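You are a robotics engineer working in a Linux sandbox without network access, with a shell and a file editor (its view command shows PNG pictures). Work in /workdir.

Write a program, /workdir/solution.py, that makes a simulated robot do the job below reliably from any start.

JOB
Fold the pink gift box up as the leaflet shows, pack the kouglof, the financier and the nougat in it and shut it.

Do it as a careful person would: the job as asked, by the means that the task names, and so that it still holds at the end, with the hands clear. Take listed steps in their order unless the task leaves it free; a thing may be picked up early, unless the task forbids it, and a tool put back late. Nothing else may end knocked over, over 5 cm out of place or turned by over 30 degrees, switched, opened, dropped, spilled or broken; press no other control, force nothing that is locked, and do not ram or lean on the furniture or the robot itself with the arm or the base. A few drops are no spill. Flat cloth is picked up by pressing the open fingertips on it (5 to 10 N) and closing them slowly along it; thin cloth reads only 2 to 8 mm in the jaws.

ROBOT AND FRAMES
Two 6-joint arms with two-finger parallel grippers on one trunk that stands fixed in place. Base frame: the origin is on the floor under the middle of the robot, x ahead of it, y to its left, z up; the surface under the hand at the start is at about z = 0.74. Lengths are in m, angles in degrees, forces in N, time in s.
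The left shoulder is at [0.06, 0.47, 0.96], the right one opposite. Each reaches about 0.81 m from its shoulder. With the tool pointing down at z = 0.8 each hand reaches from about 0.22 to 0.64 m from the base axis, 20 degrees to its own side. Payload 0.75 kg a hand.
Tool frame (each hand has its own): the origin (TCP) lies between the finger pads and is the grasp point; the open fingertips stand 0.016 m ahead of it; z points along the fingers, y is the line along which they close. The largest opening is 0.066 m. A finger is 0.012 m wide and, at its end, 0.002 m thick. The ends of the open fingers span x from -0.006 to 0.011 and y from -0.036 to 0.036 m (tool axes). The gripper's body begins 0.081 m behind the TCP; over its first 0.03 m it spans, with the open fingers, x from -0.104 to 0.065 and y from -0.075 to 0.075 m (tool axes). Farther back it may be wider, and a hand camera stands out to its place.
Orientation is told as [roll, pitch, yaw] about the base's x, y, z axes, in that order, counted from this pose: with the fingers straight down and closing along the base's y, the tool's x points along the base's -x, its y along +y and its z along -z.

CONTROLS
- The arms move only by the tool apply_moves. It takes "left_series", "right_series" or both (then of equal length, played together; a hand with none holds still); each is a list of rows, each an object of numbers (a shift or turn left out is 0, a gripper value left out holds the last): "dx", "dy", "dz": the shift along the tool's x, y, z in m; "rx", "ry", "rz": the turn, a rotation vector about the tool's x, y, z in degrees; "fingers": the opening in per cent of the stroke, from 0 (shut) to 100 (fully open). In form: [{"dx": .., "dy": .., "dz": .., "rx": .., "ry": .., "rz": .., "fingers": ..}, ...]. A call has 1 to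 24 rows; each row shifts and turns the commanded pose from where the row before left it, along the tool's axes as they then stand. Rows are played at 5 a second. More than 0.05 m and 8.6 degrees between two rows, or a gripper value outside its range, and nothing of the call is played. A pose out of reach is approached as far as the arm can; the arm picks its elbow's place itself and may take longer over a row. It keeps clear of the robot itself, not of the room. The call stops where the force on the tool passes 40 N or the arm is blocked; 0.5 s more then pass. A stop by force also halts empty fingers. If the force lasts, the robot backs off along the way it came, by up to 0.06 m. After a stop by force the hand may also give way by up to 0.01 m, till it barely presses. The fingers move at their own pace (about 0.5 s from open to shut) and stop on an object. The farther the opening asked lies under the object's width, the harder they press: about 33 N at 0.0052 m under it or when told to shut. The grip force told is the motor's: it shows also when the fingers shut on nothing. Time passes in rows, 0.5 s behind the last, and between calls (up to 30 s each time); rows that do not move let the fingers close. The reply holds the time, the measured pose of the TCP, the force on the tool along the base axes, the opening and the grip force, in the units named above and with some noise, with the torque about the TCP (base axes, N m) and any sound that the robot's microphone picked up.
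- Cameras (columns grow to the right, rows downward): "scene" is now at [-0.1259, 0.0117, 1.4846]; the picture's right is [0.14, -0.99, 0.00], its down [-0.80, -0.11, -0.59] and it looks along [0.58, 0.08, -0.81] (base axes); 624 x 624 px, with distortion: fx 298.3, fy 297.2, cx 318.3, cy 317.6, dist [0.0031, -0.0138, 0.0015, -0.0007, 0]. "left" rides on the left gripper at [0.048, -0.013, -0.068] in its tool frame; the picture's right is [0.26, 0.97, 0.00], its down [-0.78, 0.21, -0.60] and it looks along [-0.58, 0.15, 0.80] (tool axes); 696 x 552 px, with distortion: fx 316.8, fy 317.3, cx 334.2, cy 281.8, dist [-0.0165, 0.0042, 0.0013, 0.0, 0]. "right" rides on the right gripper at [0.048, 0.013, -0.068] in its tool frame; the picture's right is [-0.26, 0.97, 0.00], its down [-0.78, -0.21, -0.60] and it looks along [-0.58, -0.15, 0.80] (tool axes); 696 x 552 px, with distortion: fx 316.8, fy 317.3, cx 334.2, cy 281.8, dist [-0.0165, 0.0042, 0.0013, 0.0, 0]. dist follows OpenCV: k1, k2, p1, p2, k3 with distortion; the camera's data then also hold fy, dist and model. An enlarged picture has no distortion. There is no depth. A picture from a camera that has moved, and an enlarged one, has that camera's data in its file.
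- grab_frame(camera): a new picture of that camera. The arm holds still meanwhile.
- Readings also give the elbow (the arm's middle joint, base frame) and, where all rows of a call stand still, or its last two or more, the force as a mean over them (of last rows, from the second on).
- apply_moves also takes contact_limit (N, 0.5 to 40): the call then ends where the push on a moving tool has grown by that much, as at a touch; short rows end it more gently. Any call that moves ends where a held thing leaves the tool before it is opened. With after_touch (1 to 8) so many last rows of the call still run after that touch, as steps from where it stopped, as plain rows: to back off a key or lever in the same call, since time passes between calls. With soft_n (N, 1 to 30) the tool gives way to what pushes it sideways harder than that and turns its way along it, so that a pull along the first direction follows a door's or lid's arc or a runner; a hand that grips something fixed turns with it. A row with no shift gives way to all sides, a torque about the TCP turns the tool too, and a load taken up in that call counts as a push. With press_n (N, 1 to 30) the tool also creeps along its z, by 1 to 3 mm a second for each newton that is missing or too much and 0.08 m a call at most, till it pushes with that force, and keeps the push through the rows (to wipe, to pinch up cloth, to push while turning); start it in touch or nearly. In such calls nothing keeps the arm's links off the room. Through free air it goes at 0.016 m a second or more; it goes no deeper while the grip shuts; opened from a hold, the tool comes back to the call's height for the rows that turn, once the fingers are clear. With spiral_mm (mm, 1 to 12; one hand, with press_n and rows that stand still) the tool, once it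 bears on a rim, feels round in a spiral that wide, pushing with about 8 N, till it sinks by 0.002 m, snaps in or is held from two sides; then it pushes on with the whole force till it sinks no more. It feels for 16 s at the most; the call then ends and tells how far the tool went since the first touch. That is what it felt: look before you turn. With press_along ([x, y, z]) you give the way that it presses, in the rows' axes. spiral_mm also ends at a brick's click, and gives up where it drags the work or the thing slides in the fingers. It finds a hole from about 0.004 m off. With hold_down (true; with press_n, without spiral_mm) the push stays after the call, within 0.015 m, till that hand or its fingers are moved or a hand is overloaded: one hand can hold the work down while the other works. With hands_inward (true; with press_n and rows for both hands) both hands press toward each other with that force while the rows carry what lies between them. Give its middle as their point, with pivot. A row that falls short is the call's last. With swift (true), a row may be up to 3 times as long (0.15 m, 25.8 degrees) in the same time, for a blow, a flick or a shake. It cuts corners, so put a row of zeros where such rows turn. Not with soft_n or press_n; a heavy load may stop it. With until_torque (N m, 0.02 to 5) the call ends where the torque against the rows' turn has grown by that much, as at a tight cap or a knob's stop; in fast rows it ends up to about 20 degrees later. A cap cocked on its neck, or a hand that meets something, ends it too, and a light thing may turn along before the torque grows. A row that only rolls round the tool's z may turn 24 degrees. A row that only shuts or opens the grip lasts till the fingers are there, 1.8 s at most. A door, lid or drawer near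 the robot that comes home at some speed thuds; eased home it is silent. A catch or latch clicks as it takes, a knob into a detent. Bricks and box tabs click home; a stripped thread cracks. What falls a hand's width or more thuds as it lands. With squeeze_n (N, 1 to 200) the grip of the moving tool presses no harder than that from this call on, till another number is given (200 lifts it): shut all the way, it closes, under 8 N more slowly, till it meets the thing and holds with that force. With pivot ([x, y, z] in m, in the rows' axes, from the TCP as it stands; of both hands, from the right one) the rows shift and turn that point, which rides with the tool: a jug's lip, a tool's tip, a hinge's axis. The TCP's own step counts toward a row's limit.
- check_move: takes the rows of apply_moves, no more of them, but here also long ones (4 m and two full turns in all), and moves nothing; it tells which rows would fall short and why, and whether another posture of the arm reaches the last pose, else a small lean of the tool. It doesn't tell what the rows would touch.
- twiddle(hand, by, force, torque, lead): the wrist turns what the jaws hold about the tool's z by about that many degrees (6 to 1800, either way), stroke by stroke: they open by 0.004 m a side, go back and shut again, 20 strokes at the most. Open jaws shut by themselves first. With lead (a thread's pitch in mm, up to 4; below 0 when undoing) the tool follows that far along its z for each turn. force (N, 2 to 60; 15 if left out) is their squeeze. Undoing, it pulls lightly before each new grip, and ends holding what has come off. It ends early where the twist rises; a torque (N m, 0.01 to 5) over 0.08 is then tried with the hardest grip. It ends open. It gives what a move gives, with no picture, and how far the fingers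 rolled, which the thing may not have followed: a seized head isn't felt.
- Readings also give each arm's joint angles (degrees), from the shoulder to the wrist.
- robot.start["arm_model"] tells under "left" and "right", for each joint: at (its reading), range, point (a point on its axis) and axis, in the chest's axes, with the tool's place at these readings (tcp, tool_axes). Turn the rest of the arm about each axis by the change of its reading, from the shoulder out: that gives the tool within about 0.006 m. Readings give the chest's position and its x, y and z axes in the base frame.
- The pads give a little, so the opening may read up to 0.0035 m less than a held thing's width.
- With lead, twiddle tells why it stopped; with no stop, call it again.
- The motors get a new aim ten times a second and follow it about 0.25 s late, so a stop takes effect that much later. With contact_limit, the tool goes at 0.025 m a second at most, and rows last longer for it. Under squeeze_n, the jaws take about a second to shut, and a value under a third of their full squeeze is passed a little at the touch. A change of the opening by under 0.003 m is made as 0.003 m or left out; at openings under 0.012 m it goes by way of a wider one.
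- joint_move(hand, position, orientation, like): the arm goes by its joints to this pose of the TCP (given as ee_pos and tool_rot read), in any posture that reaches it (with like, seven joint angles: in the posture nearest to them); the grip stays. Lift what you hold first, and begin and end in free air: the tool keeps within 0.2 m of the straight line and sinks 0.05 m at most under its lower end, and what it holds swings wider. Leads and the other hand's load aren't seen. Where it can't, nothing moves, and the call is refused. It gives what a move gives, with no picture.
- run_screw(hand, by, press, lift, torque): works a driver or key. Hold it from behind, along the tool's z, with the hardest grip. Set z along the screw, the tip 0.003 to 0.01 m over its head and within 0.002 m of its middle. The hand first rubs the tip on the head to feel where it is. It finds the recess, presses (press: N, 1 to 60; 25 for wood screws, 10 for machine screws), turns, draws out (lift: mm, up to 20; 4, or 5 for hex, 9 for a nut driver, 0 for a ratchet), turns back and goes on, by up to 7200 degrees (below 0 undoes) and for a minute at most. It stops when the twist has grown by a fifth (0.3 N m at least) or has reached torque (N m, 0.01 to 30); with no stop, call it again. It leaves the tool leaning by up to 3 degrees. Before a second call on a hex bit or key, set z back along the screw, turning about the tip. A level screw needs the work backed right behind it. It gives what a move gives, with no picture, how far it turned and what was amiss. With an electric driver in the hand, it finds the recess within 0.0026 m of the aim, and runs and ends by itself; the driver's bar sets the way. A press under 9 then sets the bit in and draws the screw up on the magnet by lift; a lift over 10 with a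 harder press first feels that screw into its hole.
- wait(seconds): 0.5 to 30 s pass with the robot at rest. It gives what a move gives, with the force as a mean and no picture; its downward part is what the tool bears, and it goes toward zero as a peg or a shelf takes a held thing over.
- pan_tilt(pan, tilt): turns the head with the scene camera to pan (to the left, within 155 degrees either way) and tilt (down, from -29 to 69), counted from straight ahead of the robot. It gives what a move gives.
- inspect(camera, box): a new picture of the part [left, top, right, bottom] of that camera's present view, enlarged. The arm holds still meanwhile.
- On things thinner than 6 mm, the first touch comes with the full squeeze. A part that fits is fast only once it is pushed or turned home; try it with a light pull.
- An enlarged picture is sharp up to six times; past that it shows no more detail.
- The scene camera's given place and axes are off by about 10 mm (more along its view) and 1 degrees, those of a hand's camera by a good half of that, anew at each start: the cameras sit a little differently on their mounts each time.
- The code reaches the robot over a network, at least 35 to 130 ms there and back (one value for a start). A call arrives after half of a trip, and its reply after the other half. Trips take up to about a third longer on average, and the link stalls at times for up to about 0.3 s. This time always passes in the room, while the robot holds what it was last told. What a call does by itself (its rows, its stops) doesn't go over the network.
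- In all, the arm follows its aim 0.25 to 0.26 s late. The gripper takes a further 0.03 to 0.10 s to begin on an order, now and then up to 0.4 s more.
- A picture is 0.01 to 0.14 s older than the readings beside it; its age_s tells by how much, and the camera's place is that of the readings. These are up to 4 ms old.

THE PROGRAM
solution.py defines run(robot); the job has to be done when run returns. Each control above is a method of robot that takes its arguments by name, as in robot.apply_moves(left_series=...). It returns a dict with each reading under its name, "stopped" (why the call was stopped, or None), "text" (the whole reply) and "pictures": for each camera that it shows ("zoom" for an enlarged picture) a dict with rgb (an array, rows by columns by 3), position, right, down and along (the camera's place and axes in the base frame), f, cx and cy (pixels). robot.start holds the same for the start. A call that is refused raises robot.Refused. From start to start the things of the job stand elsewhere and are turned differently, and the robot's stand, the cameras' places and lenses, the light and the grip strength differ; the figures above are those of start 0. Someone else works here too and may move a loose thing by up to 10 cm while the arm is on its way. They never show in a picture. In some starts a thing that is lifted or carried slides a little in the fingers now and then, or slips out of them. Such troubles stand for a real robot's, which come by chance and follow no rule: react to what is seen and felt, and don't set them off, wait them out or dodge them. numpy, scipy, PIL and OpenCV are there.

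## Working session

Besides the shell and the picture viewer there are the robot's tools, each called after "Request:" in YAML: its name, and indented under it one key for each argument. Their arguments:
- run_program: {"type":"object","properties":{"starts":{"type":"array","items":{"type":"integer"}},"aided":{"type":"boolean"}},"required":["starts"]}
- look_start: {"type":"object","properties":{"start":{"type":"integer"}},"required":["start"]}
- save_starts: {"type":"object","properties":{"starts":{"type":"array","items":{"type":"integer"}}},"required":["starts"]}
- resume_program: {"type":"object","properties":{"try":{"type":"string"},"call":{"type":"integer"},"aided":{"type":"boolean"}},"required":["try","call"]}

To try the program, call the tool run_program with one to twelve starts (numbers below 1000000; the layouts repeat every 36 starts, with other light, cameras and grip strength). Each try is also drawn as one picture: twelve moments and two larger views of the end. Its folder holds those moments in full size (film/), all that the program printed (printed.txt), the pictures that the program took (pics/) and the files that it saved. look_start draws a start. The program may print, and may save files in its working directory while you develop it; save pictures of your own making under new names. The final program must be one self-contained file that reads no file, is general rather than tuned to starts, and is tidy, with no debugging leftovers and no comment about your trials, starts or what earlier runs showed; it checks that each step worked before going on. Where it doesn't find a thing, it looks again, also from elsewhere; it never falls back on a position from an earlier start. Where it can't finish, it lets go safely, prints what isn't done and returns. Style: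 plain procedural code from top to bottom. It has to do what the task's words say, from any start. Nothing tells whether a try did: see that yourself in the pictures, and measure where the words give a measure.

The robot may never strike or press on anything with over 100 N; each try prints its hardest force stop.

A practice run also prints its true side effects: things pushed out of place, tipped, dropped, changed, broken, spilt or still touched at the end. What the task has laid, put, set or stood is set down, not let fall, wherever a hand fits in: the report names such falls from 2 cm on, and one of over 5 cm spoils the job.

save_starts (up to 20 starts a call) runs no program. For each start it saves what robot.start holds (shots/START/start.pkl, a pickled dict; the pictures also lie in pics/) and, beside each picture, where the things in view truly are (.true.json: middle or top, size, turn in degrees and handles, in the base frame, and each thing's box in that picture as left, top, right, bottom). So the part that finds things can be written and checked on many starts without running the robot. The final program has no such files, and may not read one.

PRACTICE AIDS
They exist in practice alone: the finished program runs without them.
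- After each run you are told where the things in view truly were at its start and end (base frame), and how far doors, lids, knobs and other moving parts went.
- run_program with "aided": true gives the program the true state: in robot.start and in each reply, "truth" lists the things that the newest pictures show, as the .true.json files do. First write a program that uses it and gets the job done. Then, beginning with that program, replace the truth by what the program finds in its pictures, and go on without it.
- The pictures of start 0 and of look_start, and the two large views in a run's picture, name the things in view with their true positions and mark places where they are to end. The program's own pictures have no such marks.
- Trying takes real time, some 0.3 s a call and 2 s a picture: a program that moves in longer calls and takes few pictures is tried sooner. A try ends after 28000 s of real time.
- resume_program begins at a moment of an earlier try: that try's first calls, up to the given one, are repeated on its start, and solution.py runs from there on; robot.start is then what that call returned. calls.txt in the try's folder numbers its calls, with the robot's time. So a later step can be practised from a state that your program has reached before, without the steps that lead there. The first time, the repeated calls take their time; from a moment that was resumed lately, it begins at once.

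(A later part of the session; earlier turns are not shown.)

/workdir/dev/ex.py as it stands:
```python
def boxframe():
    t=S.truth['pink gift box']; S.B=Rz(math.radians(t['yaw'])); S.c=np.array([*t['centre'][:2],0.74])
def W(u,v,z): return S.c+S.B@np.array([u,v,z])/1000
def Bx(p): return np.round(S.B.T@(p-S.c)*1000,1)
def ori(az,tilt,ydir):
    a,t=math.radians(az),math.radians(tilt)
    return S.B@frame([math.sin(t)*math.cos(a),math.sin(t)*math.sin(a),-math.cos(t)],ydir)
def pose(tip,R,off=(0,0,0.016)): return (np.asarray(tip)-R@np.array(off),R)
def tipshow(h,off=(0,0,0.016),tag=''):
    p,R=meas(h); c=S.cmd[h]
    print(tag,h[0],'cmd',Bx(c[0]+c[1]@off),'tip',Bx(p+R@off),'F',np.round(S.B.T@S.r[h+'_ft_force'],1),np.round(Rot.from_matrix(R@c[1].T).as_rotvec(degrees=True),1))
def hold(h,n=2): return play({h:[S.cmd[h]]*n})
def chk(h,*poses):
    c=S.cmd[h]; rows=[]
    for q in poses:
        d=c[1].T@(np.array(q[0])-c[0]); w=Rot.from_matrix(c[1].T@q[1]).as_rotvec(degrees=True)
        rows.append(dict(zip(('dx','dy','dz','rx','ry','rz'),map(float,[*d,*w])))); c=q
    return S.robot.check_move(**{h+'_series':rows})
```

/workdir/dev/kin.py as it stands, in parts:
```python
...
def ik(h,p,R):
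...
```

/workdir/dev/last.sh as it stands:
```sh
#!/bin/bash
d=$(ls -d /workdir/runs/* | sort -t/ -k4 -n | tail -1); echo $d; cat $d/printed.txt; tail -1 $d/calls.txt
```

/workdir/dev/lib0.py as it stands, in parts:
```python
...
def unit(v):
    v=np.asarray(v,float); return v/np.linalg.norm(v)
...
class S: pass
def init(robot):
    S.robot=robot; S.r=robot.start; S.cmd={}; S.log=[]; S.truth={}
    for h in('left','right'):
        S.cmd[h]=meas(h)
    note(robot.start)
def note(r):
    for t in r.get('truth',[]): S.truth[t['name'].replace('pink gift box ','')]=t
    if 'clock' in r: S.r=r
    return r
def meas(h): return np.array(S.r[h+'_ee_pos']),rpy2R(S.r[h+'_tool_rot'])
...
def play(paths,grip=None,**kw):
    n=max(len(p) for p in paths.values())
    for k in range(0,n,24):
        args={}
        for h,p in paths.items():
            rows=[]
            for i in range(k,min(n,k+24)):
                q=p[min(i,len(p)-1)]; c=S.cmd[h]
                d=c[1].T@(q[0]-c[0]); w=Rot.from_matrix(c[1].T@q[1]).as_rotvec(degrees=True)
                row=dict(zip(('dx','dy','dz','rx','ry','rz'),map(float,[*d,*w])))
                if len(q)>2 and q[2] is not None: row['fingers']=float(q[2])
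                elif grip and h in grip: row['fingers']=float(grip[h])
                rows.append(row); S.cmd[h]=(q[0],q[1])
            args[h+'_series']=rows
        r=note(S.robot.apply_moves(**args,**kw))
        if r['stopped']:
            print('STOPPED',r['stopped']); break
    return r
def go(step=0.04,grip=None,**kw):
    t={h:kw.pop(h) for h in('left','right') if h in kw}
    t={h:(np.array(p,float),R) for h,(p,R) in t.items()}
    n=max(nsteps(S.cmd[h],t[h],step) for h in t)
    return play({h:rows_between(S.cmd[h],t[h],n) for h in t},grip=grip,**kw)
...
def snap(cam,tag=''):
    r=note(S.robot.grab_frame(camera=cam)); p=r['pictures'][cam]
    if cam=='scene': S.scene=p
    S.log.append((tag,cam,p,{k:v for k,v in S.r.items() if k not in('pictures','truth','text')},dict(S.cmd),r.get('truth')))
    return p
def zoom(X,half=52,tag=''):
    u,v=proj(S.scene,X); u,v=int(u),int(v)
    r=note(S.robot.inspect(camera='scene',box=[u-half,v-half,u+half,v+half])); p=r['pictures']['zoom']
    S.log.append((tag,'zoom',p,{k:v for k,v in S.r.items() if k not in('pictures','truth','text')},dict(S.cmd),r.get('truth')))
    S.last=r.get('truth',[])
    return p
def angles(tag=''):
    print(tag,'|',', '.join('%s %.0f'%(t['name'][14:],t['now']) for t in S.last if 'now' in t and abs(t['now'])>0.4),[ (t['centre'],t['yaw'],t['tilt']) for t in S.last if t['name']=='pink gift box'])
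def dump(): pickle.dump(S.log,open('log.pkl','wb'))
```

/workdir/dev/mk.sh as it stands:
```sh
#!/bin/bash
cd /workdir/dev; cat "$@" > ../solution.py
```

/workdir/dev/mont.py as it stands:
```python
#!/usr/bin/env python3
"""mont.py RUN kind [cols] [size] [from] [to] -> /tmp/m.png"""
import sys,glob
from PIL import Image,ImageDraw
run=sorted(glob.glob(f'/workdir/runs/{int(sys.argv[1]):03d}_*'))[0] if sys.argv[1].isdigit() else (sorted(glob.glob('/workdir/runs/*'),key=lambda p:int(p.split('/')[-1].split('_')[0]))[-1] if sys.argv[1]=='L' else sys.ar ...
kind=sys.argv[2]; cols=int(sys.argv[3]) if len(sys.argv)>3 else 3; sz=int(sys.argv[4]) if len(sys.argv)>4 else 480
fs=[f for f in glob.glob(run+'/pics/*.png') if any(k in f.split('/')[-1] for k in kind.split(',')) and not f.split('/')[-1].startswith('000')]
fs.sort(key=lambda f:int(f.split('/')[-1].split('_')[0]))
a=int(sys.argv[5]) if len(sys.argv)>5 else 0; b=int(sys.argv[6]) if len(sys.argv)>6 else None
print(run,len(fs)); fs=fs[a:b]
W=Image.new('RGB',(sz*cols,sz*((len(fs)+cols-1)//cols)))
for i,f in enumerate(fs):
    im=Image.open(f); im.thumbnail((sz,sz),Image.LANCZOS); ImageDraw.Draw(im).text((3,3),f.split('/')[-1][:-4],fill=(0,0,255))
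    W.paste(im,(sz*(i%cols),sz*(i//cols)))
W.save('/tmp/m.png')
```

```bash
cd /workdir/dev; cat >> ex.py <<'E'
def touch(h,d,dist,lim=3):
    p0,R=S.cmd[h]; d=unit(d); n=math.ceil(dist/0.003)
    r=play({h:[(p0+d*dist*(i+1)/n,R) for i in range(n)]},contact_limit=lim)
    if r['stopped']: S.cmd[h]=(p0+d*((meas(h)[0]-p0)@d),R)
    return bool(r['stopped'])
def shift(h,d,**k): return go(**{h:(S.cmd[h][0]+S.B@np.array(d)/1000,S.cmd[h][1])},**k)
def tip(h,off): p,R=meas(h); return S.B.T@(p+R@off-S.c)*1000
def force(h): return S.B.T@S.r[h+'_ft_force']
E
sed -i "s/print('STOPPED',r\['stopped'\]); break/\n            if 'as was asked' not in r['stopped']: print('STOPPED',r['stopped'])\n            break/" lib0.py
cat > e4.py <<'E'
def run(robot):
    init(robot); boxframe(); note(robot.pan_tilt(pan=15,tilt=53)); snap('scene')
    RR=ori(180,35,[-1,0,0]); RL=ori(90,6,[0,1,0])
    off=(0.002,-0.034,0.016)
    go(right=pose(W(85,20,60),RR),left=pose(W(-60,-90,70),RL,off),grip={'right':0})
    go(right=pose(W(60,30,5),RR)); go(right=pose(W(62,28,-12),RR),step=0.005)
    go(right=pose(W(92,68,-12),RR),step=0.005)
    go(right=pose(W(85,58,30),RR)); zoom(W(0,-50,0)); boxframe()
    go(right=pose(W(45,10,5),RR)); go(right=pose(W(50,7,-30),RR),step=0.005); tipshow('right')
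    zoom(W(0,-50,0)); angles(); boxframe()
    go(left=pose(W(-60,-122,15),RL,off)); touch('left',[0,0,-1],0.03); tipshow('left',off)
    z0=tip('left',off)[2]
    for i in range(9):
        shift('left',[0,3,0.25*max(0,force('left')[2]-3)]); tipshow('left',off)
        if force('left')[1]<-9: break
    snap('left')
    for i in range(8):
        shift('left',[0,0.2*i,3]); tipshow('left',off); zoom(W(-40,-90,0)); angles()
    dump()
E
./mk.sh lib0.py kin.py ex.py e4.py
```

```text
(no output)
```

Request:
run_program:
  starts: [8]
  aided: true

```text
start 8: the program ran to its end; ended at 32 s after 39 calls; force stops 0; side effects: wj parcel is still touched; picture: runs/014_start8/film.png
truly, at the start (base frame, m): pink gift box middle [0.377, 0.146, 0.741], turned -91.0 degrees; kouglof middle [0.586, -0.151, 0.755], turned 110.0 degrees; pink gift box inside top [0.381, 0.146, 0.743], turned -91.0 degrees; financier middle [0.51, -0.178, 0.753], turned 110.0 degrees; nougat middle [0.435, -0.205, 0.754], turned 110.0 degrees; pink gift box front wall middle [0.297, 0.148, 0.741], turned to 0.0 degrees (shut 90.0, open 0.0); pink gift box right front ear middle [0.295, 0.021, 0.741], turned to -0.0 degrees (shut 90.0, open 0.0); pink gift box back wall middle [0.458, 0.145, 0.741], turned to -0.0 degrees (shut 90.0, open 0.0); pink gift box left front ear middle [0.3, 0.275, 0.741], turned to -0.0 degrees (shut 90.0, open 0.0); pink gift box right outer wall middle [0.374, 0.009, 0.741], turned to -0.0 degrees (shut 90.0, open 0.0); pink gift box right inner wall middle [0.373, -0.055, 0.741], turned to 0.0 degrees (shut 90.0, open 0.0); pink gift box left outer wall middle [0.38, 0.284, 0.741], turned to -0.0 degrees (shut 90.0, open 0.0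); pink gift box right wall top middle [0.374, -0.023, 0.741], turned to -0.0 degrees (shut 90.0, open 0.0); pink gift box right back ear middle [0.454, 0.018, 0.741], turned to 0.0 degrees (shut 90.0, open 0.0); pink gift box left wall top middle [0.38, 0.316, 0.741], turned to -0.0 degrees (shut 90.0, open 0.0); pink gift box left back ear middle [0.458, 0.272, 0.741], turned to 0.0 degrees (shut 90.0, open 0.0)
truly, at the end (base frame, m): pink gift box middle [0.413, 0.142, 0.742], turned -94.0 degrees; kouglof middle [0.586, -0.151, 0.755], turned 110.0 degrees; pink gift box inside top [0.417, 0.141, 0.743], turned -94.0 degrees; nougat middle [0.435, -0.205, 0.754], turned 110.0 degrees; pink gift box front wall middle [0.333, 0.148, 0.742], turned to 0.0 degrees (shut 90.0, open 0.0); pink gift box right outer wall middle [0.403, 0.005, 0.742], turned to 0.0 degrees (shut 90.0, open 0.0); pink gift box left front ear middle [0.343, 0.275, 0.742], turned to 0.0 degrees (shut 90.0, open 0.0); pink gift box back wall middle [0.494, 0.136, 0.742], turned to -0.0 degrees (shut 90.0, open 0.0); pink gift box right front ear middle [0.325, 0.02, 0.742], turned to 0.0 degrees (shut 90.0, open 0.0); pink gift box right back ear middle [0.483, 0.009, 0.742], turned to 0.0 degrees (shut 90.0, open 0.0); pink gift box right wall top middle [0.401, -0.028, 0.742], turned to -0.0 degrees (shut 90.0, open 0.0); pink gift box left outer wall middle [0.423, 0.279, 0.742], turned to 0.0 degrees (shut 90.0, open 0.0); pink gift box left wall top middle [0.425, 0.311, 0.742], turned to -0.0 degrees (shut 90.0, open 0.0); pink gift box right inner wall middle [0.398, -0.059, 0.742], turned to -0.0 degrees (shut 90.0, open 0.0); pink gift box lid middle [0.572, 0.13, 0.741], turned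 to 0.0 degrees (shut 90.0, open 0.0); pink gift box right lid wing middle [0.564, 0.012, 0.742], turned to 0.0 degrees (shut 90.0, open 0.0)
truly, parts that move: pink gift box front wall turns from 90 (shut) to 0 (open) degrees: 0 at the start, 0 to 0 on the way, 0 at the end; pink gift box right front ear turns from 90 (shut) to 0 (open) degrees: -0 at the start, -0 to -0 on the way, 0 at the end; pink gift box back wall turns from 90 (shut) to 0 (open) degrees: -0 at the start, -0 to -0 on the way, -0 at the end; pink gift box left front ear turns from 90 (shut) to 0 (open) degrees: -0 at the start, -0 to -0 on the way, 0 at the end; pink gift box right outer wall turns from 90 (shut) to 0 (open) degrees: -0 at the start, -0 to -0 on the way, 0 at the end; pink gift box right inner wall turns from 90 (shut) to 0 (open) degrees: 0 at the start, 0 to 0 on the way, -0 at the end; pink gift box left outer wall turns from 90 (shut) to 0 (open) degrees: -0 at the start, -0 to -0 on the way, 0 at the end; pink gift box right wall top turns from 90 (shut) to 0 (open) degrees: -0 at the start, -0 to -0 on the way, -0 at the end
 r cmd [ 50.   7. -30.] tip [38.6 13.4 -0.8] F [ 7.1 -5.1 17.4] [ 2.2 -1.  -0.2]
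 |  [([0.401, 0.14, 0.741], -90.0, 0)]
 l cmd [-6.00e+01 -1.22e+02 -1.00e-01] tip [ -56.9 -117.3   -0.4] F [-0.6 -1.2  4.8] [-0.7 -0.6 -0.2]
 l cmd [ -60.  -119.     0.4] tip [ -56.8 -117.4   -0.3] F [ 0.7 -1.7  1.2] [-0.7 -0.6 -0.2]
 l cmd [ -60.  -116.     0.4] tip [ -57.3 -114.1    0.9] F [-0.6 -1.4  1.1] [-0.7 -0.7 -0.3]
 l cmd [ -60.  -113.     0.4] tip [ -57.3 -110.8    1. ] F [-1.8 -2.6  0.7] [-0.7 -0.7 -0.3]
 l cmd [ -60.  -110.     0.4] tip [ -57.3 -108.1    1.2] F [-2.3 -1.8  1.4] [-0.7 -0.7 -0.3]
 l cmd [ -60.  -107.     0.4] tip [ -56.8 -106.9    1.1] F [-1.4 -3.1  1.7] [-0.7 -0.6 -0.4]
 l cmd [ -60.  -104.     0.4] tip [ -56.7 -102.9    0.8] F [-2.2 -2.5  1.3] [-0.7 -0.6 -0.3]
 l cmd [ -60.  -101.     0.4] tip [-56.8 -99.4   1.1] F [-1.5 -3.   1.5] [-0.7 -0.6 -0.3]
 l cmd [-60.  -98.    0.4] tip [-56.7 -96.9   1.6] F [-1.9 -3.1  1.6] [-0.7 -0.7 -0.3]
 l cmd [-60.  -95.    0.4] tip [-56.8 -93.8   0.9] F [-2.3 -3.1  1. ] [-0.7 -0.7 -0.3]
 l cmd [-60.  -95.    3.4] tip [-58.  -93.7   1.3] F [-0.1 -0.2  0.9] [-0.5 -0.4 -0.3]
 |  [([0.413, 0.142, 0.742], -94.0, 0)]
 l cmd [-60.  -94.8   6.4] tip [-59.4 -94.6   1.1] F [ 0.1 -0.9 -0.7] [-0.2 -0.1 -0.3]
 |  [([0.413, 0.142, 0.742], -94.0, 0)]
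 l cmd [-60.  -94.4   9.4] tip [-59.8 -94.8   2.4] F [ 1.5  0.3 -1.3] [ 0.   0.  -0.3]
 |  [([0.413, 0.142, 0.742], -94.0, 0)]
 l cmd [-60.  -93.8  12.4] tip [-60.2 -95.1   5.1] F [-0.  -0.2 -2.5] [ 0.1  0.1 -0.3]
 |  [([0.413, 0.142, 0.742], -94.0, 0)]
 l cmd [-60.  -93.   15.4] tip [-60.8 -94.    8. ] F [-0.6  0.  -1.8] [ 0.1  0.1 -0.3]
 |  [([0.413, 0.142, 0.742], -94.0, 0)]
 l cmd [-60.  -92.   18.4] tip [-61.3 -93.1  10.8] F [-0.8 -0.6 -2.9] [ 0.1  0.2 -0.2]
 |  [([0.413, 0.142, 0.742], -94.0, 0)]
 l cmd [-60.  -90.8  21.4] tip [-61.2 -92.1  14.6] F [-0.  -1.1 -2.3] [ 0.1  0.2 -0.3]
 |  [([0.413, 0.142, 0.742], -94.0, 0)]
 l cmd [-60.  -89.4  24.4] tip [-60.9 -91.2  16.8] F [ 0.4 -0.1 -1.9] [ 0.1  0.2 -0.3]
 |  [([0.413, 0.142, 0.742], -94.0, 0)]
```

```bash
cd /workdir/dev; cat > e4.py <<'E'
def run(robot):
    init(robot); boxframe(); note(robot.pan_tilt(pan=15,tilt=53)); snap('scene')
    RR=ori(180,35,[-1,0,0]); RL=ori(90,8,[0,1,0])
    off=(0.002,-0.034,0.016)
    go(right=pose(W(85,20,60),RR),left=pose(W(-110,-90,100),RL,off),grip={'right':0})
    go(right=pose(W(0,60,5),RR)); go(right=pose(W(2,58,-12),RR),step=0.005)
    go(right=pose(W(42,98,-12),RR),step=0.005)
    go(right=pose(W(35,88,30),RR)); zoom(W(0,-50,0)); boxframe()
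    go(right=pose(W(-28,40,5),RR)); go(right=pose(W(-18,35,-30),RR),step=0.005); tipshow('right')
    zoom(W(0,-50,0)); angles(); boxframe()
    u=tip('right',(0,0,.016))[0]-3
    go(left=pose(W(u,-122,60),RL,off));go(left=pose(W(u,-122,15),RL,off)); touch('left',[0,0,-1],0.03); tipshow('left',off)
    z0=tip('left',off)[2]
    for i in range(12):
        shift('left',[0,3,0.25*max(0,force('left')[2]-3)]); tipshow('left',off)
        if force('left')[1]<-9: break
    snap('left')
    def arc(a,r): return pose(W(u,-51.5-r*math.cos(math.radians(a)),z0+r*math.sin(math.radians(a))),RL,off)
    r=-51.5-Bx(S.cmd['left'][0]+RL@off)[1]
    for a in (6,12,18,24,30):
        go(left=arc(a,r),step=0.002); tipshow('left',off); zoom(W(-40,-90,0)); angles()
    for a in(30,60,90,120,150):
        play({'left':[arc(b,45) for b in np.arange(30 if a==30 else 5,a+1,5)]}); tipshow('left',off,a); zoom(W(0,-50,0)); angles()
        play({'left':[arc(b,48) for b in np.arange(a,24,-8)]+[arc(20,75),arc(5,70)]}); zoom(W(0,-50,0)); angles('released')
        if a==90:
            note(robot.wait(seconds=20)); zoom(W(0,-50,0)); angles('20s')
    dump()
E
./mk.sh lib0.py kin.py ex.py e4.py
```

```text
(no output)
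```

Request:
run_program:
  starts: [8]
  aided: true

```text
start 8: the program ran to its end; ended at 90 s after 60 calls; force stops 0; side effects: none; picture: runs/015_start8/film.png
truly, at the start (base frame, m): pink gift box middle [0.377, 0.146, 0.741], turned -91.0 degrees; kouglof middle [0.586, -0.151, 0.755], turned 110.0 degrees; pink gift box inside top [0.381, 0.146, 0.743], turned -91.0 degrees; financier middle [0.51, -0.178, 0.753], turned 110.0 degrees; nougat middle [0.435, -0.205, 0.754], turned 110.0 degrees; pink gift box front wall middle [0.297, 0.148, 0.741], turned to 0.0 degrees (shut 90.0, open 0.0); pink gift box right front ear middle [0.295, 0.021, 0.741], turned to -0.0 degrees (shut 90.0, open 0.0); pink gift box back wall middle [0.458, 0.145, 0.741], turned to -0.0 degrees (shut 90.0, open 0.0); pink gift box left front ear middle [0.3, 0.275, 0.741], turned to -0.0 degrees (shut 90.0, open 0.0); pink gift box right outer wall middle [0.374, 0.009, 0.741], turned to -0.0 degrees (shut 90.0, open 0.0); pink gift box right inner wall middle [0.373, -0.055, 0.741], turned to 0.0 degrees (shut 90.0, open 0.0); pink gift box left outer wall middle [0.38, 0.284, 0.741], turned to -0.0 degrees (shut 90.0, open 0.0); pink gift box right wall top middle [0.374, -0.023, 0.741], turned to -0.0 degrees (shut 90.0, open 0.0); pink gift box right back ear middle [0.454, 0.018, 0.741], turned to 0.0 degrees (shut 90.0, open 0.0); pink gift box left wall top middle [0.38, 0.316, 0.741], turned to -0.0 degrees (shut 90.0, open 0.0); pink gift box left back ear middle [0.458, 0.272, 0.741], turned to 0.0 degrees (shut 90.0, open 0.0)
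truly, at the end (base frame, m): pink gift box middle [0.412, 0.13, 0.742], turned -88.0 degrees; kouglof middle [0.586, -0.151, 0.755], turned 110.0 degrees; pink gift box inside top [0.416, 0.13, 0.743], turned -88.0 degrees; financier middle [0.51, -0.178, 0.753], turned 110.0 degrees; nougat middle [0.435, -0.205, 0.754], turned 110.0 degrees; pink gift box back wall middle [0.493, 0.132, 0.741], turned to -0.0 degrees (shut 90.0, open 0.0); pink gift box front wall middle [0.332, 0.127, 0.742], turned to 0.0 degrees (shut 90.0, open 0.0); pink gift box right outer wall middle [0.416, -0.008, 0.742], turned to 0.0 degrees (shut 90.0, open 0.0); pink gift box right back ear middle [0.495, 0.004, 0.742], turned to 0.0 degrees (shut 90.0, open 0.0); pink gift box right front ear middle [0.337, 0.0, 0.742], turned to 0.0 degrees (shut 90.0, open 0.0); pink gift box left outer wall middle [0.408, 0.267, 0.742], turned to 0.0 degrees (shut 90.0, open 0.0); pink gift box lid middle [0.572, 0.134, 0.741], turned to 0.0 degrees (shut 90.0, open 0.0); pink gift box right wall top middle [0.417, -0.04, 0.742], turned to -0.0 degrees (shut 90.0, open 0.0); pink gift box left front ear middle [0.33, 0.255, 0.742], turned to 0.0 degrees (shut 90.0, open 0.0); pink gift box left back ear middle [0.488, 0.259, 0.742], turned to 0.0 degrees (shut 90.0, open 0.0); pink gift box left wall top middle [0.408, 0.299, 0.742], turned to -0.0 degrees (shut 90.0, open 0.0)
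truly, parts that move: pink gift box front wall turns from 90 (shut) to 0 (open) degrees: 0 at the start, 0 to 0 on the way, 0 at the end; pink gift box right front ear turns from 90 (shut) to 0 (open) degrees: -0 at the start, -0 to -0 on the way, 0 at the end; pink gift box back wall turns from 90 (shut) to 0 (open) degrees: -0 at the start, -0 to -0 on the way, -0 at the end; pink gift box left front ear turns from 90 (shut) to 0 (open) degrees: -0 at the start, -0 to -0 on the way, 0 at the end; pink gift box right outer wall turns from 90 (shut) to 0 (open) degrees: -0 at the start, -0 to -0 on the way, 0 at the end; pink gift box right inner wall turns from 90 (shut) to 0 (open) degrees: 0 at the start, 0 to 0 on the way, 0 at the end; pink gift box left outer wall turns from 90 (shut) to 0 (open) degrees: -0 at the start, -0 to -0 on the way, 0 at the end; pink gift box right wall top turns from 90 (shut) to 0 (open) degrees: -0 at the start, -0 to -0 on the way, -0 at the end
3] F [-1.9 -2.2 -0.3] [ 0.2 -0.3  0.1]
 l cmd [   4.3 -113.    -0.6] tip [   5.4 -113.7    1.2] F [-2.7 -1.6  1.1] [ 0.1 -0.5  0.1]
 l cmd [   4.3 -110.    -0.6] tip [   5.  -110.8    1.2] F [-2.3 -1.8  1.5] [ 0.1 -0.5 -0. ]
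 l cmd [   4.3 -107.    -0.6] tip [   4.8 -107.8    0.8] F [-2.6 -1.8  0.6] [ 0.1 -0.5 -0. ]
 l cmd [   4.3 -104.    -0.6] tip [   5.4 -106.7    0. ] F [-3.1 -2.6  1.5] [ 0.2 -0.4 -0.2]
 l cmd [   4.3 -101.    -0.6] tip [   5.3 -103.4    0.8] F [-2.1 -2.6  1.2] [ 0.1 -0.3 -0.1]
 l cmd [  4.3 -98.   -0.6] tip [  5.3 -99.8   0.1] F [-2.8 -3.6  0.6] [ 0.1 -0.4 -0.1]
 l cmd [  4.3 -95.   -0.6] tip [  4.5 -96.7   0.8] F [-2.2 -2.5  1.5] [ 0.1 -0.4 -0.1]
 l cmd [  4.3 -92.   -0.6] tip [  5.  -93.7   0.4] F [-1.6 -2.6  0.6] [ 0.1 -0.4 -0.1]
 l cmd [  4.3 -89.   -0.6] tip [  5.  -90.5   1. ] F [-1.9 -2.3  1.5] [ 0.1 -0.4 -0. ]
 l cmd [  4.3 -86.   -0.6] tip [  5.2 -88.2   0.9] F [-2.6 -3.6  1.2] [ 0.2 -0.3 -0.1]
 l cmd [  4.3 -85.8   2.8] tip [  3.2 -87.8   0.7] F [-1.5 -1.5  0.4] [ 0.5 -0.1 -0. ]
 |  [([0.413, 0.129, 0.742], -88.0, 0)]
 l cmd [  4.3 -85.2   6.4] tip [  1.8 -88.7   0.8] F [-0.  -0.6 -1.6] [ 0.8  0.2 -0.1]
 |  [([0.413, 0.129, 0.742], -88.0, 0)]
 l cmd [  4.3 -84.3   9.8] tip [  1.  -88.7   1.8] F [ 0.5 -0.2 -1.4] [ 0.9  0.6 -0.3]
 |  [([0.413, 0.129, 0.742], -88.0, 0)]
 l cmd [  4.3 -83.   13.2] tip [  0.7 -88.7   4.2] F [ 0.8 -0.6 -2.4] [ 1.   0.6 -0.2]
 |  [([0.413, 0.129, 0.742], -88.0, 0)]
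 l cmd [  4.3 -81.4  16.4] tip [ -0.1 -87.9   6.9] F [ 0.3 -1.6 -2.2] [ 1.2  0.8 -0.3]
 |  [([0.413, 0.129, 0.742], -88.0, 0)]
30 l cmd [  4.3 -90.5  21.7] tip [  2.4 -87.4  15.9] F [ 2.5  1.9 -2.3] [0.4 0.2 0.1]
 |  [([0.413, 0.129, 0.742], -88.0, 0)]
released |  [([0.413, 0.129, 0.742], -88.0, 0)]
60 l cmd [  4.3 -74.   38.2] tip [  1.7 -84.6  27.1] F [ 0.1 -2.2 -3. ] [ 1.4  1.  -0.6]
 |  [([0.413, 0.129, 0.742], -88.0, 0)]
released |  [([0.413, 0.129, 0.742], -88.0, 0)]
90 l cmd [  4.3 -51.5  44.2] tip [  6.1 -65.2  41.2] F [-3.  -7.1 -2.3] [ 0.6  0.7 -1.2]
 |  [([0.413, 0.129, 0.742], -88.0, 0)]
released |  [([0.413, 0.129, 0.741], -88.0, 0)]
20s |  [([0.413, 0.129, 0.741], -88.0, 0)]
120 l cmd [  4.3 -29.   38.2] tip [  8.6 -59.2  41.3] F [-4.8 -8.1 -2.3] [ 0.6  0.7 -1.6]
 |  [([0.413, 0.129, 0.741], -88.0, 0)]
released |  [([0.413, 0.129, 0.741], -88.0, 0)]
150 l cmd [  4.3 -12.5  21.7] tip [ 13.6 -57.7  44.3] F [-2.7 -8.9  5. ] [-0.3 -0.1 -1.9]
 |  [([0.413, 0.129, 0.741], -88.0, 0)]
released |  [([0.412, 0.13, 0.742], -88.0, 0)]
```

```bash
cd /workdir/dev; ./last.sh | head -6 | cut -c1-200; ./mont.py L zoom,left 4 360 0 4
```

```text
/workdir/runs/015_start8
 r cmd [-18.  35. -30.] tip [ 6.3 28.  -1.3] F [-1.8  1.1  6.7] [ 0.9 -0.3 -0.3]
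 |  [([0.394, 0.13, 0.741], -90.0, 0)]
 l cmd [   4.3 -122.    -0.6] tip [   7.4 -117.9   -0.8] F [2.4 0.8 0.4] [-0.5 -0.4  0.1]
 l cmd [   4.3 -119.    -0.6] tip [   4.7 -118.8   -0.7] F [-1.7 -0.7  0.1] [ 0.2 -0.3  0.1]
 l cmd [   4.3 -116.    -0.6] tip [   4.8 -117.4   -0.3] F [-1.9 -2.2 -0.3] [ 0.2 -0.3  0.1]
/workdir/runs/015_start8 19
```

View /tmp/m.png

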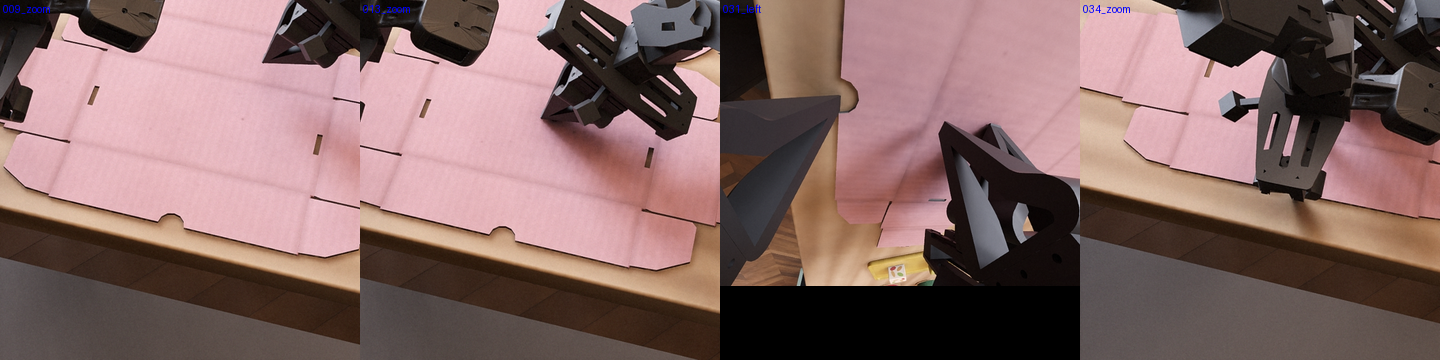

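```bash
cd /workdir/dev; cat > e3.py <<'E'
def run(robot):
    init(robot); boxframe(); note(robot.pan_tilt(pan=15,tilt=53)); snap('scene')
    RR=ori(165,30,[-1,0,0]); RL=ori(0,18,[-1,0,0])
    go(right=pose(W(90,25,60),RR),left=pose(W(-260,0,70),RL),grip={'right':0})
    go(right=pose(W(90,25,5),RR)); go(right=pose(W(94,23,-22),RR),step=0.005); tipshow('right')
    off=(0.002,0.034,0.016)
    go(left=pose(W(-248,28,10),RL,off));go(left=pose(W(-248,28,0),RL,off),step=0.004)
    go(left=pose(W(-218,28,0),RL,off),step=0.004); tipshow('left',off)
    for u,z in((-217,8),(-216,14),(-214,24),(-208,40)): go(left=pose(W(u,28,z),RL,off),step=0.004)
    tipshow('left',off); zoom(W(-170,0,0)); angles()
    go(left=pose(W(-260,28,35),RL,off),step=0.01); zoom(W(-170,0,0)); angles('released')
    RL=ori(0,50,[-1,0,0])
    go(left=pose(W(-260,28,8),RL,off),step=0.01); go(left=pose(W(-200,28,5),RL,off),step=0.005);  tipshow('left',off); zoom(W(-170,0,0)); angles('under')
    go(left=pose(W(-160,28,5),RL,off),step=0.005);  tipshow('left',off); zoom(W(-170,0,0)); angles('under')
    def arc(a,r): return pose(W(-108-r*math.cos(math.radians(a)),28,3+r*math.sin(math.radians(a))),RL,off)
    for a in(30,60,90,120,150):
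        play({'left':[arc(b,45) for b in np.arange(10,a+1,5)]}); tipshow('left',off,a); zoom(W(-130,0,0)); angles()
        play({'left':[arc(b,48) for b in np.arange(a,9,-8)]+[arc(8,75),arc(5,100)]}); zoom(W(-130,0,0)); angles('released')
        if a==90:
            note(robot.wait(seconds=20)); zoom(W(-130,0,0)); angles('20s')
        go(left=arc(10,45),step=0.01)
    dump()
E
./mk.sh lib0.py kin.py ex.py e3.py
```

```text
(no output)
```

Request:
run_program:
  starts: [8]
  aided: true

```text
start 8: the program ran to its end; ended at 93 s after 48 calls; force stops 0; side effects: wj parcel is still touched; picture: runs/016_start8/film.png
truly, at the start (base frame, m): pink gift box middle [0.377, 0.146, 0.741], turned -91.0 degrees; kouglof middle [0.586, -0.151, 0.755], turned 110.0 degrees; pink gift box inside top [0.381, 0.146, 0.743], turned -91.0 degrees; financier middle [0.51, -0.178, 0.753], turned 110.0 degrees; nougat middle [0.435, -0.205, 0.754], turned 110.0 degrees; pink gift box front wall middle [0.297, 0.148, 0.741], turned to 0.0 degrees (shut 90.0, open 0.0); pink gift box right front ear middle [0.295, 0.021, 0.741], turned to -0.0 degrees (shut 90.0, open 0.0); pink gift box back wall middle [0.458, 0.145, 0.741], turned to -0.0 degrees (shut 90.0, open 0.0); pink gift box left front ear middle [0.3, 0.275, 0.741], turned to -0.0 degrees (shut 90.0, open 0.0); pink gift box right outer wall middle [0.374, 0.009, 0.741], turned to -0.0 degrees (shut 90.0, open 0.0); pink gift box right inner wall middle [0.373, -0.055, 0.741], turned to 0.0 degrees (shut 90.0, open 0.0); pink gift box left outer wall middle [0.38, 0.284, 0.741], turned to -0.0 degrees (shut 90.0, open 0.0); pink gift box right wall top middle [0.374, -0.023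, 0.741], turned to -0.0 degrees (shut 90.0, open 0.0); pink gift box right back ear middle [0.454, 0.018, 0.741], turned to 0.0 degrees (shut 90.0, open 0.0); pink gift box left wall top middle [0.38, 0.316, 0.741], turned to -0.0 degrees (shut 90.0, open 0.0); pink gift box left back ear middle [0.458, 0.272, 0.741], turned to 0.0 degrees (shut 90.0, open 0.0)
truly, at the end (base frame, m): pink gift box middle [0.384, 0.152, 0.741], turned -92.0 degrees; kouglof middle [0.586, -0.151, 0.755], turned 110.0 degrees; pink gift box inside top [0.388, 0.152, 0.743], turned -92.0 degrees; nougat middle [0.435, -0.205, 0.754], turned 110.0 degrees; pink gift box left wall top middle [0.387, 0.294, 0.793], turned to -9.0 degrees (shut 90.0, open 0.0); pink gift box left outer wall middle [0.387, 0.276, 0.766], turned to 57.5 degrees (shut 90.0, open 0.0); pink gift box left inner wall middle [0.388, 0.316, 0.816], turned to -2.6 degrees (shut 90.0, open 0.0); pink gift box right outer wall middle [0.38, 0.015, 0.742], turned to 0.7 degrees (shut 90.0, open 0.0); pink gift box right back ear middle [0.459, 0.023, 0.742], turned to 0.8 degrees (shut 90.0, open 0.0); pink gift box left back ear middle [0.466, 0.278, 0.742], turned to 0.0 degrees (shut 90.0, open 0.0); pink gift box right wall top middle [0.379, -0.017, 0.742], turned to -0.0 degrees (shut 90.0, open 0.0); pink gift box right front ear middle [0.301, 0.027, 0.742], turned to 0.8 degrees (shut 90.0, open 0.0); pink gift box right inner wall middle [0.378, -0.049, 0.743], turned to -0.0 degrees (shut 90.0, open 0.0); pink gift box left front ear middle [0.308, 0.282, 0.742], turned to 0.0 degrees (shut 90.0, open 0.0); pink gift box back wall middle [0.464, 0.15, 0.742], turned to 0.0 degrees (shut 90.0, open 0.0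); pink gift box front wall middle [0.303, 0.154, 0.742], turned to 0.0 degrees (shut 90.0, open 0.0)
truly, parts that move: pink gift box front wall turns from 90 (shut) to 0 (open) degrees: 0 at the start, 0 to 0 on the way, 0 at the end; pink gift box right front ear turns from 90 (shut) to 0 (open) degrees: -0 at the start, -0 to 0.8 on the way, 0.8 at the end; pink gift box back wall turns from 90 (shut) to 0 (open) degrees: -0 at the start, -0 to -0 on the way, 0 at the end; pink gift box left front ear turns from 90 (shut) to 0 (open) degrees: -0 at the start, -0 to -0 on the way, 0 at the end; pink gift box right outer wall turns from 90 (shut) to 0 (open) degrees: -0 at the start, -0 to 0.8 on the way, 0.7 at the end; pink gift box right inner wall turns from 90 (shut) to 0 (open) degrees: 0 at the start, 0 to 0 on the way, -0 at the end; pink gift box left outer wall turns from 90 (shut) to 0 (open) degrees: -0 at the start, -0 to 141.9 on the way, 57.5 at the end; pink gift box right wall top turns from 90 (shut) to 0 (open) degrees: -0 at the start, -0 to -0 on the way, -0 at the end
 0)]
released | left inner wall 6 [([0.382, 0.152, 0.741], -92.0, 0)]
 l cmd [-200.   28.    5.] tip [-199.3   32.4    6.6] F [-2.2  1.   0. ] [-0.7 -0.5  0.2]
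under | left inner wall 11, left wall top 4, left outer wall 6 [([0.381, 0.152, 0.741], -91.0, 0)]
 l cmd [-160.   28.    5.] tip [-159.9   30.9    5.7] F [-1.4  1.3 -1.4] [-0.7 -0.2  0.1]
under | left wall top 8, left outer wall 13, left inner wall 14 [([0.38, 0.152, 0.741], -91.0, 0)]
30 l cmd [-147.    28.    25.5] tip [-147.5   29.8   20.4] F [-1.   2.5 -4. ] [-0.5  0.5  0.5]
 | left wall top 2, left outer wall 31, left inner wall 8 [([0.381, 0.152, 0.742], -91.0, 0)]
released | left inner wall 8, left wall top 1, left outer wall 12 [([0.381, 0.152, 0.741], -91.0, 0)]
60 l cmd [-130.5   28.    42. ] tip [-134.2   29.1   37. ] F [-3.2  3.  -3.6] [-0.3  0.6  0.5]
 | left wall top 1, left inner wall 8, left outer wall 59, right outer wall 1, right back ear 1, right front ear 0 [([0.381, 0.153, 0.743], -91.0, 1)]
released | left inner wall 8, left wall top 1, right outer wall 1, left outer wall 27, right back ear 1, right front ear 1 [([0.381, 0.153, 0.741], -91.0, 0)]
90 l cmd [-108.   28.   48.] tip [-111.8   25.3   41. ] F [-2.6 -0.9 -1.6] [-0.1  1.1  0.4]
 | left wall top -2, left inner wall 5, right outer wall 1, left outer wall 94, right back ear 1, right front ear 1 [([0.381, 0.153, 0.741], -91.0, 0)]
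released | left inner wall 5, left wall top -1, right outer wall 1, left outer wall 46, right back ear 1, right front ear 1 [([0.381, 0.153, 0.741], -91.0, 0)]
20s | left inner wall 5, left wall top -1, right outer wall 1, right back ear 1, left outer wall 46, right front ear 1 [([0.381, 0.153, 0.741], -91.0, 0)]
120 l cmd [-85.5  28.   42. ] tip [-89.7  28.8  42.8] F [-3.7 -3.2  1.9] [-0.2  0.1  0.3]
 | left inner wall -10, left wall top -9, right outer wall 1, left outer wall 123, right back ear 1, right front ear 1 [([0.381, 0.153, 0.741], -91.0, 0)]
released | left inner wall 0, right outer wall 1, left outer wall 49, right back ear 1, right front ear 1 [([0.381, 0.153, 0.741], -91.0, 0)]
150 l cmd [-69.   28.   25.5] tip [-77.3  31.6  32. ] F [-13.9  -8.8  17. ] [-0.6  0.3  1. ]
 | left inner wall -16, left wall top -25, right outer wall 1, left outer wall 142, right back ear 1, right front ear 1 [([0.383, 0.152, 0.741], -91.0, 0)]
released | left inner wall -3, left wall top -9, right outer wall 1, right back ear 1, left outer wall 54, right front ear 1 [([0.384, 0.152, 0.741], -92.0, 0)]
```

```bash
cd /workdir/dev; ./mont.py L zoom 5 300
```

```text
/workdir/runs/016_start8 15
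```

View /tmp/m.png

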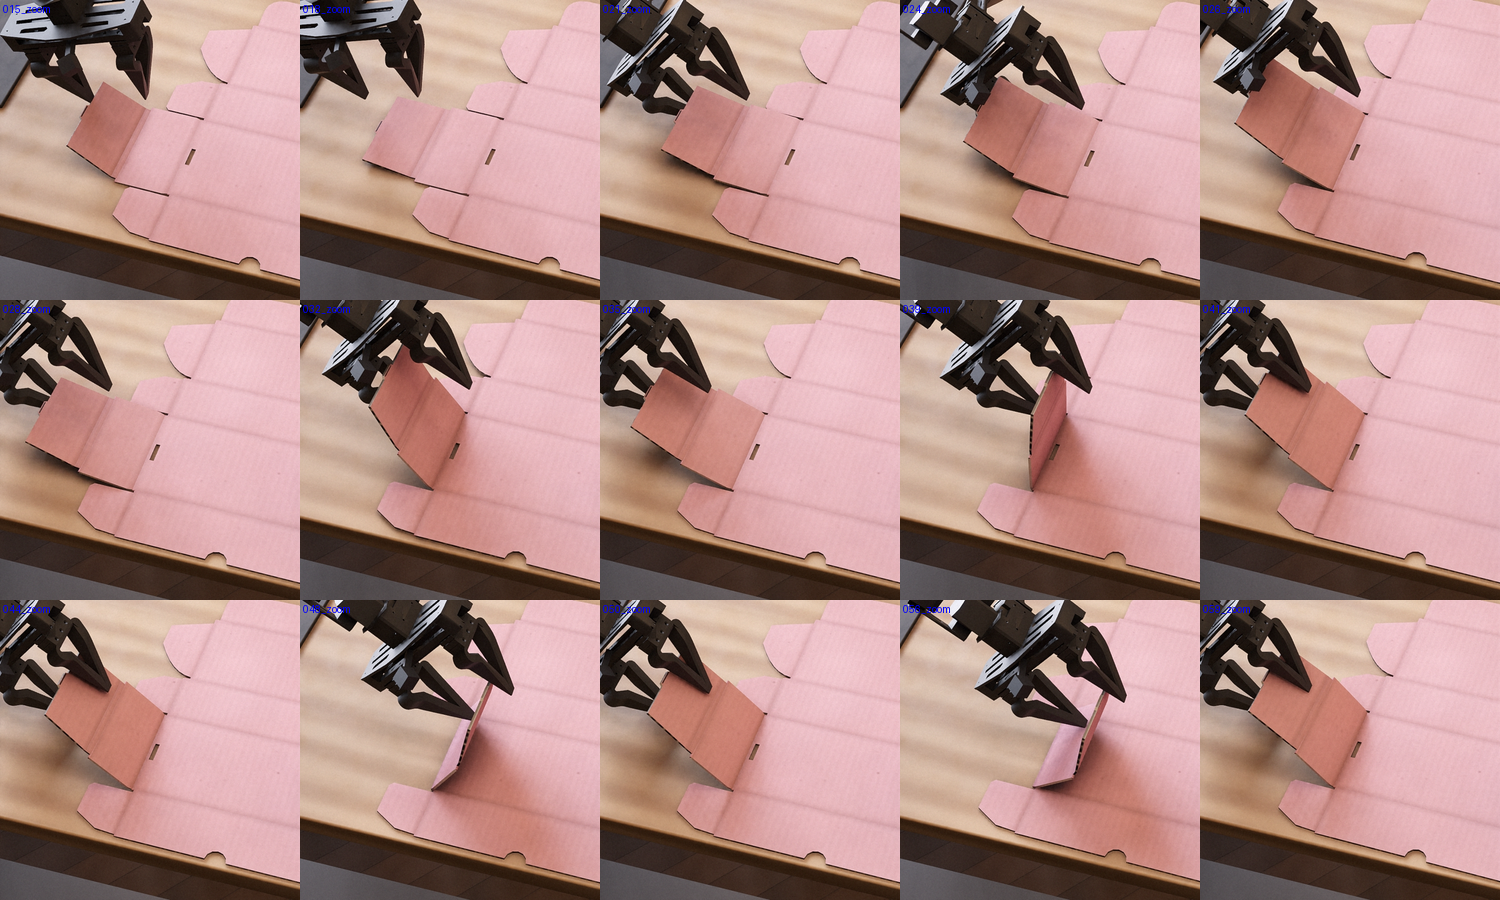

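```bash
cd /workdir/dev; cat > e3.py <<'E'
def run(robot):
    init(robot); boxframe(); note(robot.pan_tilt(pan=15,tilt=53)); snap('scene')
    RR=ori(165,40,[-1,0,0]); RL=ori(0,18,[-1,0,0])
    go(right=pose(W(90,25,60),RR),left=pose(W(-260,0,70),RL),grip={'right':0})
    go(right=pose(W(90,25,5),RR)); go(right=pose(W(94,23,-22),RR),step=0.005)
    off=(0.002,0.034,0.016)
    go(left=pose(W(-248,28,10),RL,off));go(left=pose(W(-248,28,0),RL,off),step=0.004)
    go(left=pose(W(-218,28,0),RL,off),step=0.004)
    for u,z in((-217,8),(-216,14),(-214,24),(-208,40),(-200,50)): go(left=pose(W(u,28,z),RL,off),step=0.004)
    zoom(W(-170,0,0)); angles()
    go(left=pose(W(-260,28,55),RL,off),step=0.01); zoom(W(-170,0,0)); angles('released')
    RL=ori(0,55,[0,1,0]); off=(0.002,0,0.016); print(ik('left',*pose(W(-260,0,8),RL,off)))
    go(left=pose(W(-270,0,50),RL,off),grip={'left':0})
    go(left=pose(W(-260,0,8),RL,off),step=0.01); go(left=pose(W(-160,0,6),RL,off),step=0.005);  zoom(W(-170,0,0)); angles('under')
    def arc(a,r): return pose(W(-108-r*math.cos(math.radians(a)),0,3+r*math.sin(math.radians(a))),RL,off)
    for a in(60,90,110,130,150,170):
        play({'left':[arc(b,45) for b in np.arange(10,a+1,5)]}); zoom(W(-130,0,0)); angles()
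        play({'left':[arc(b,48) for b in np.arange(a,9,-8)]+[arc(8,75),arc(5,100)]}); zoom(W(-130,0,0)); angles('released')
        if a==130:
            note(robot.wait(seconds=30)); zoom(W(-130,0,0)); angles('30s')
        go(left=arc(10,45),step=0.01)
    dump()
E
sed -i "s/if 'now' in t and abs(t\['now'\])>0.4),.*/if 'now' in t and abs(t['now'])>1.4))/" lib0.py
./mk.sh lib0.py kin.py ex.py e3.py
```

```text
(no output)
```

Request:
run_program:
  starts: [8]
  aided: true

```text
start 8: the program ran to its end; ended at 128 s after 55 calls; force stops 1, the hardest at 43 N; side effects: wj parcel is still touched; picture: runs/017_start8/film.png
truly, at the start (base frame, m): pink gift box middle [0.377, 0.146, 0.741], turned -91.0 degrees; kouglof middle [0.586, -0.151, 0.755], turned 110.0 degrees; pink gift box inside top [0.381, 0.146, 0.743], turned -91.0 degrees; financier middle [0.51, -0.178, 0.753], turned 110.0 degrees; nougat middle [0.435, -0.205, 0.754], turned 110.0 degrees; pink gift box front wall middle [0.297, 0.148, 0.741], turned to 0.0 degrees (shut 90.0, open 0.0); pink gift box right front ear middle [0.295, 0.021, 0.741], turned to -0.0 degrees (shut 90.0, open 0.0); pink gift box back wall middle [0.458, 0.145, 0.741], turned to -0.0 degrees (shut 90.0, open 0.0); pink gift box left front ear middle [0.3, 0.275, 0.741], turned to -0.0 degrees (shut 90.0, open 0.0); pink gift box right outer wall middle [0.374, 0.009, 0.741], turned to -0.0 degrees (shut 90.0, open 0.0); pink gift box right inner wall middle [0.373, -0.055, 0.741], turned to 0.0 degrees (shut 90.0, open 0.0); pink gift box left outer wall middle [0.38, 0.284, 0.741], turned to -0.0 degrees (shut 90.0, open 0.0); pink gift box right wall top middle [0.374,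 -0.023, 0.741], turned to -0.0 degrees (shut 90.0, open 0.0); pink gift box right back ear middle [0.454, 0.018, 0.741], turned to 0.0 degrees (shut 90.0, open 0.0); pink gift box left wall top middle [0.38, 0.316, 0.741], turned to -0.0 degrees (shut 90.0, open 0.0); pink gift box left back ear middle [0.458, 0.272, 0.741], turned to 0.0 degrees (shut 90.0, open 0.0)
truly, at the end (base frame, m): pink gift box middle [0.39, 0.143, 0.742], turned -91.0 degrees; kouglof middle [0.586, -0.151, 0.755], turned 110.0 degrees; pink gift box inside top [0.394, 0.143, 0.743], turned -91.0 degrees; nougat middle [0.435, -0.205, 0.754], turned 110.0 degrees; pink gift box right outer wall middle [0.388, 0.006, 0.742], turned to 0.6 degrees (shut 90.0, open 0.0); pink gift box left wall top middle [0.392, 0.261, 0.802], turned to 1.2 degrees (shut 90.0, open 0.0); pink gift box left outer wall middle [0.392, 0.256, 0.77], turned to 81.2 degrees (shut 90.0, open 0.0); pink gift box right back ear middle [0.467, 0.014, 0.742], turned to 0.3 degrees (shut 90.0, open 0.0); pink gift box right wall top middle [0.387, -0.027, 0.742], turned to -0.0 degrees (shut 90.0, open 0.0); pink gift box left inner wall middle [0.392, 0.254, 0.833], turned to 21.4 degrees (shut 90.0, open 0.0); pink gift box left front ear middle [0.313, 0.272, 0.742], turned to 0.1 degrees (shut 90.0, open 0.0); pink gift box right front ear middle [0.309, 0.017, 0.742], turned to 0.3 degrees (shut 90.0, open 0.0); pink gift box left back ear middle [0.471, 0.269, 0.742], turned to 0.2 degrees (shut 90.0, open 0.0); pink gift box right inner wall middle [0.387, -0.058, 0.742], turned to -0.0 degrees (shut 90.0, open 0.0); pink gift box back wall middle [0.471, 0.142, 0.741], turned to -0.0 degrees (shut 90.0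, open 0.0); pink gift box front wall middle [0.31, 0.144, 0.742], turned to 0.0 degrees (shut 90.0, open 0.0)
truly, parts that move: pink gift box front wall turns from 90 (shut) to 0 (open) degrees: 0 at the start, 0 to 0 on the way, 0 at the end; pink gift box right front ear turns from 90 (shut) to 0 (open) degrees: -0 at the start, -0 to 0.3 on the way, 0.3 at the end; pink gift box back wall turns from 90 (shut) to 0 (open) degrees: -0 at the start, -0 to -0 on the way, -0 at the end; pink gift box left front ear turns from 90 (shut) to 0 (open) degrees: -0 at the start, -0 to 0.1 on the way, 0.1 at the end; pink gift box right outer wall turns from 90 (shut) to 0 (open) degrees: -0 at the start, -0 to 0.7 on the way, 0.6 at the end; pink gift box right inner wall turns from 90 (shut) to 0 (open) degrees: 0 at the start, 0 to 0 on the way, -0 at the end; pink gift box left outer wall turns from 90 (shut) to 0 (open) degrees: -0 at the start, -0 to 142.4 on the way, 81.2 at the end; pink gift box right wall top turns from 90 (shut) to 0 (open) degrees: -0 at the start, -0 to -0 on the way, -0 at the end
 | left inner wall 48, left wall top 8
released | left inner wall 20
[ -18.95397541   39.37967413  119.82774072   58.87414707   64.08835018
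 -158.22460743]
under | left wall top 8, left inner wall 35, left outer wall 15
 | left outer wall 69, left inner wall 22
released | left inner wall 22, left outer wall 32
 | left outer wall 101, left inner wall 21
released | left inner wall 21, left outer wall 49
 | left outer wall 117, left inner wall 21
released | left outer wall 58, left inner wall 21
 | left outer wall 135, left inner wall 21
released | left outer wall 71, left inner wall 21
30s | left outer wall 71, left inner wall 21
 | left outer wall 142, left inner wall 21
released | left outer wall 78, left inner wall 21
STOPPED stopped in row 9 (left hand): the force on the tool passed its limit at 43 N (the readings are from after the stop); the commanded pose is now the measured one
 | left outer wall 140, left inner wall 21
released | left outer wall 81, left inner wall 21
```

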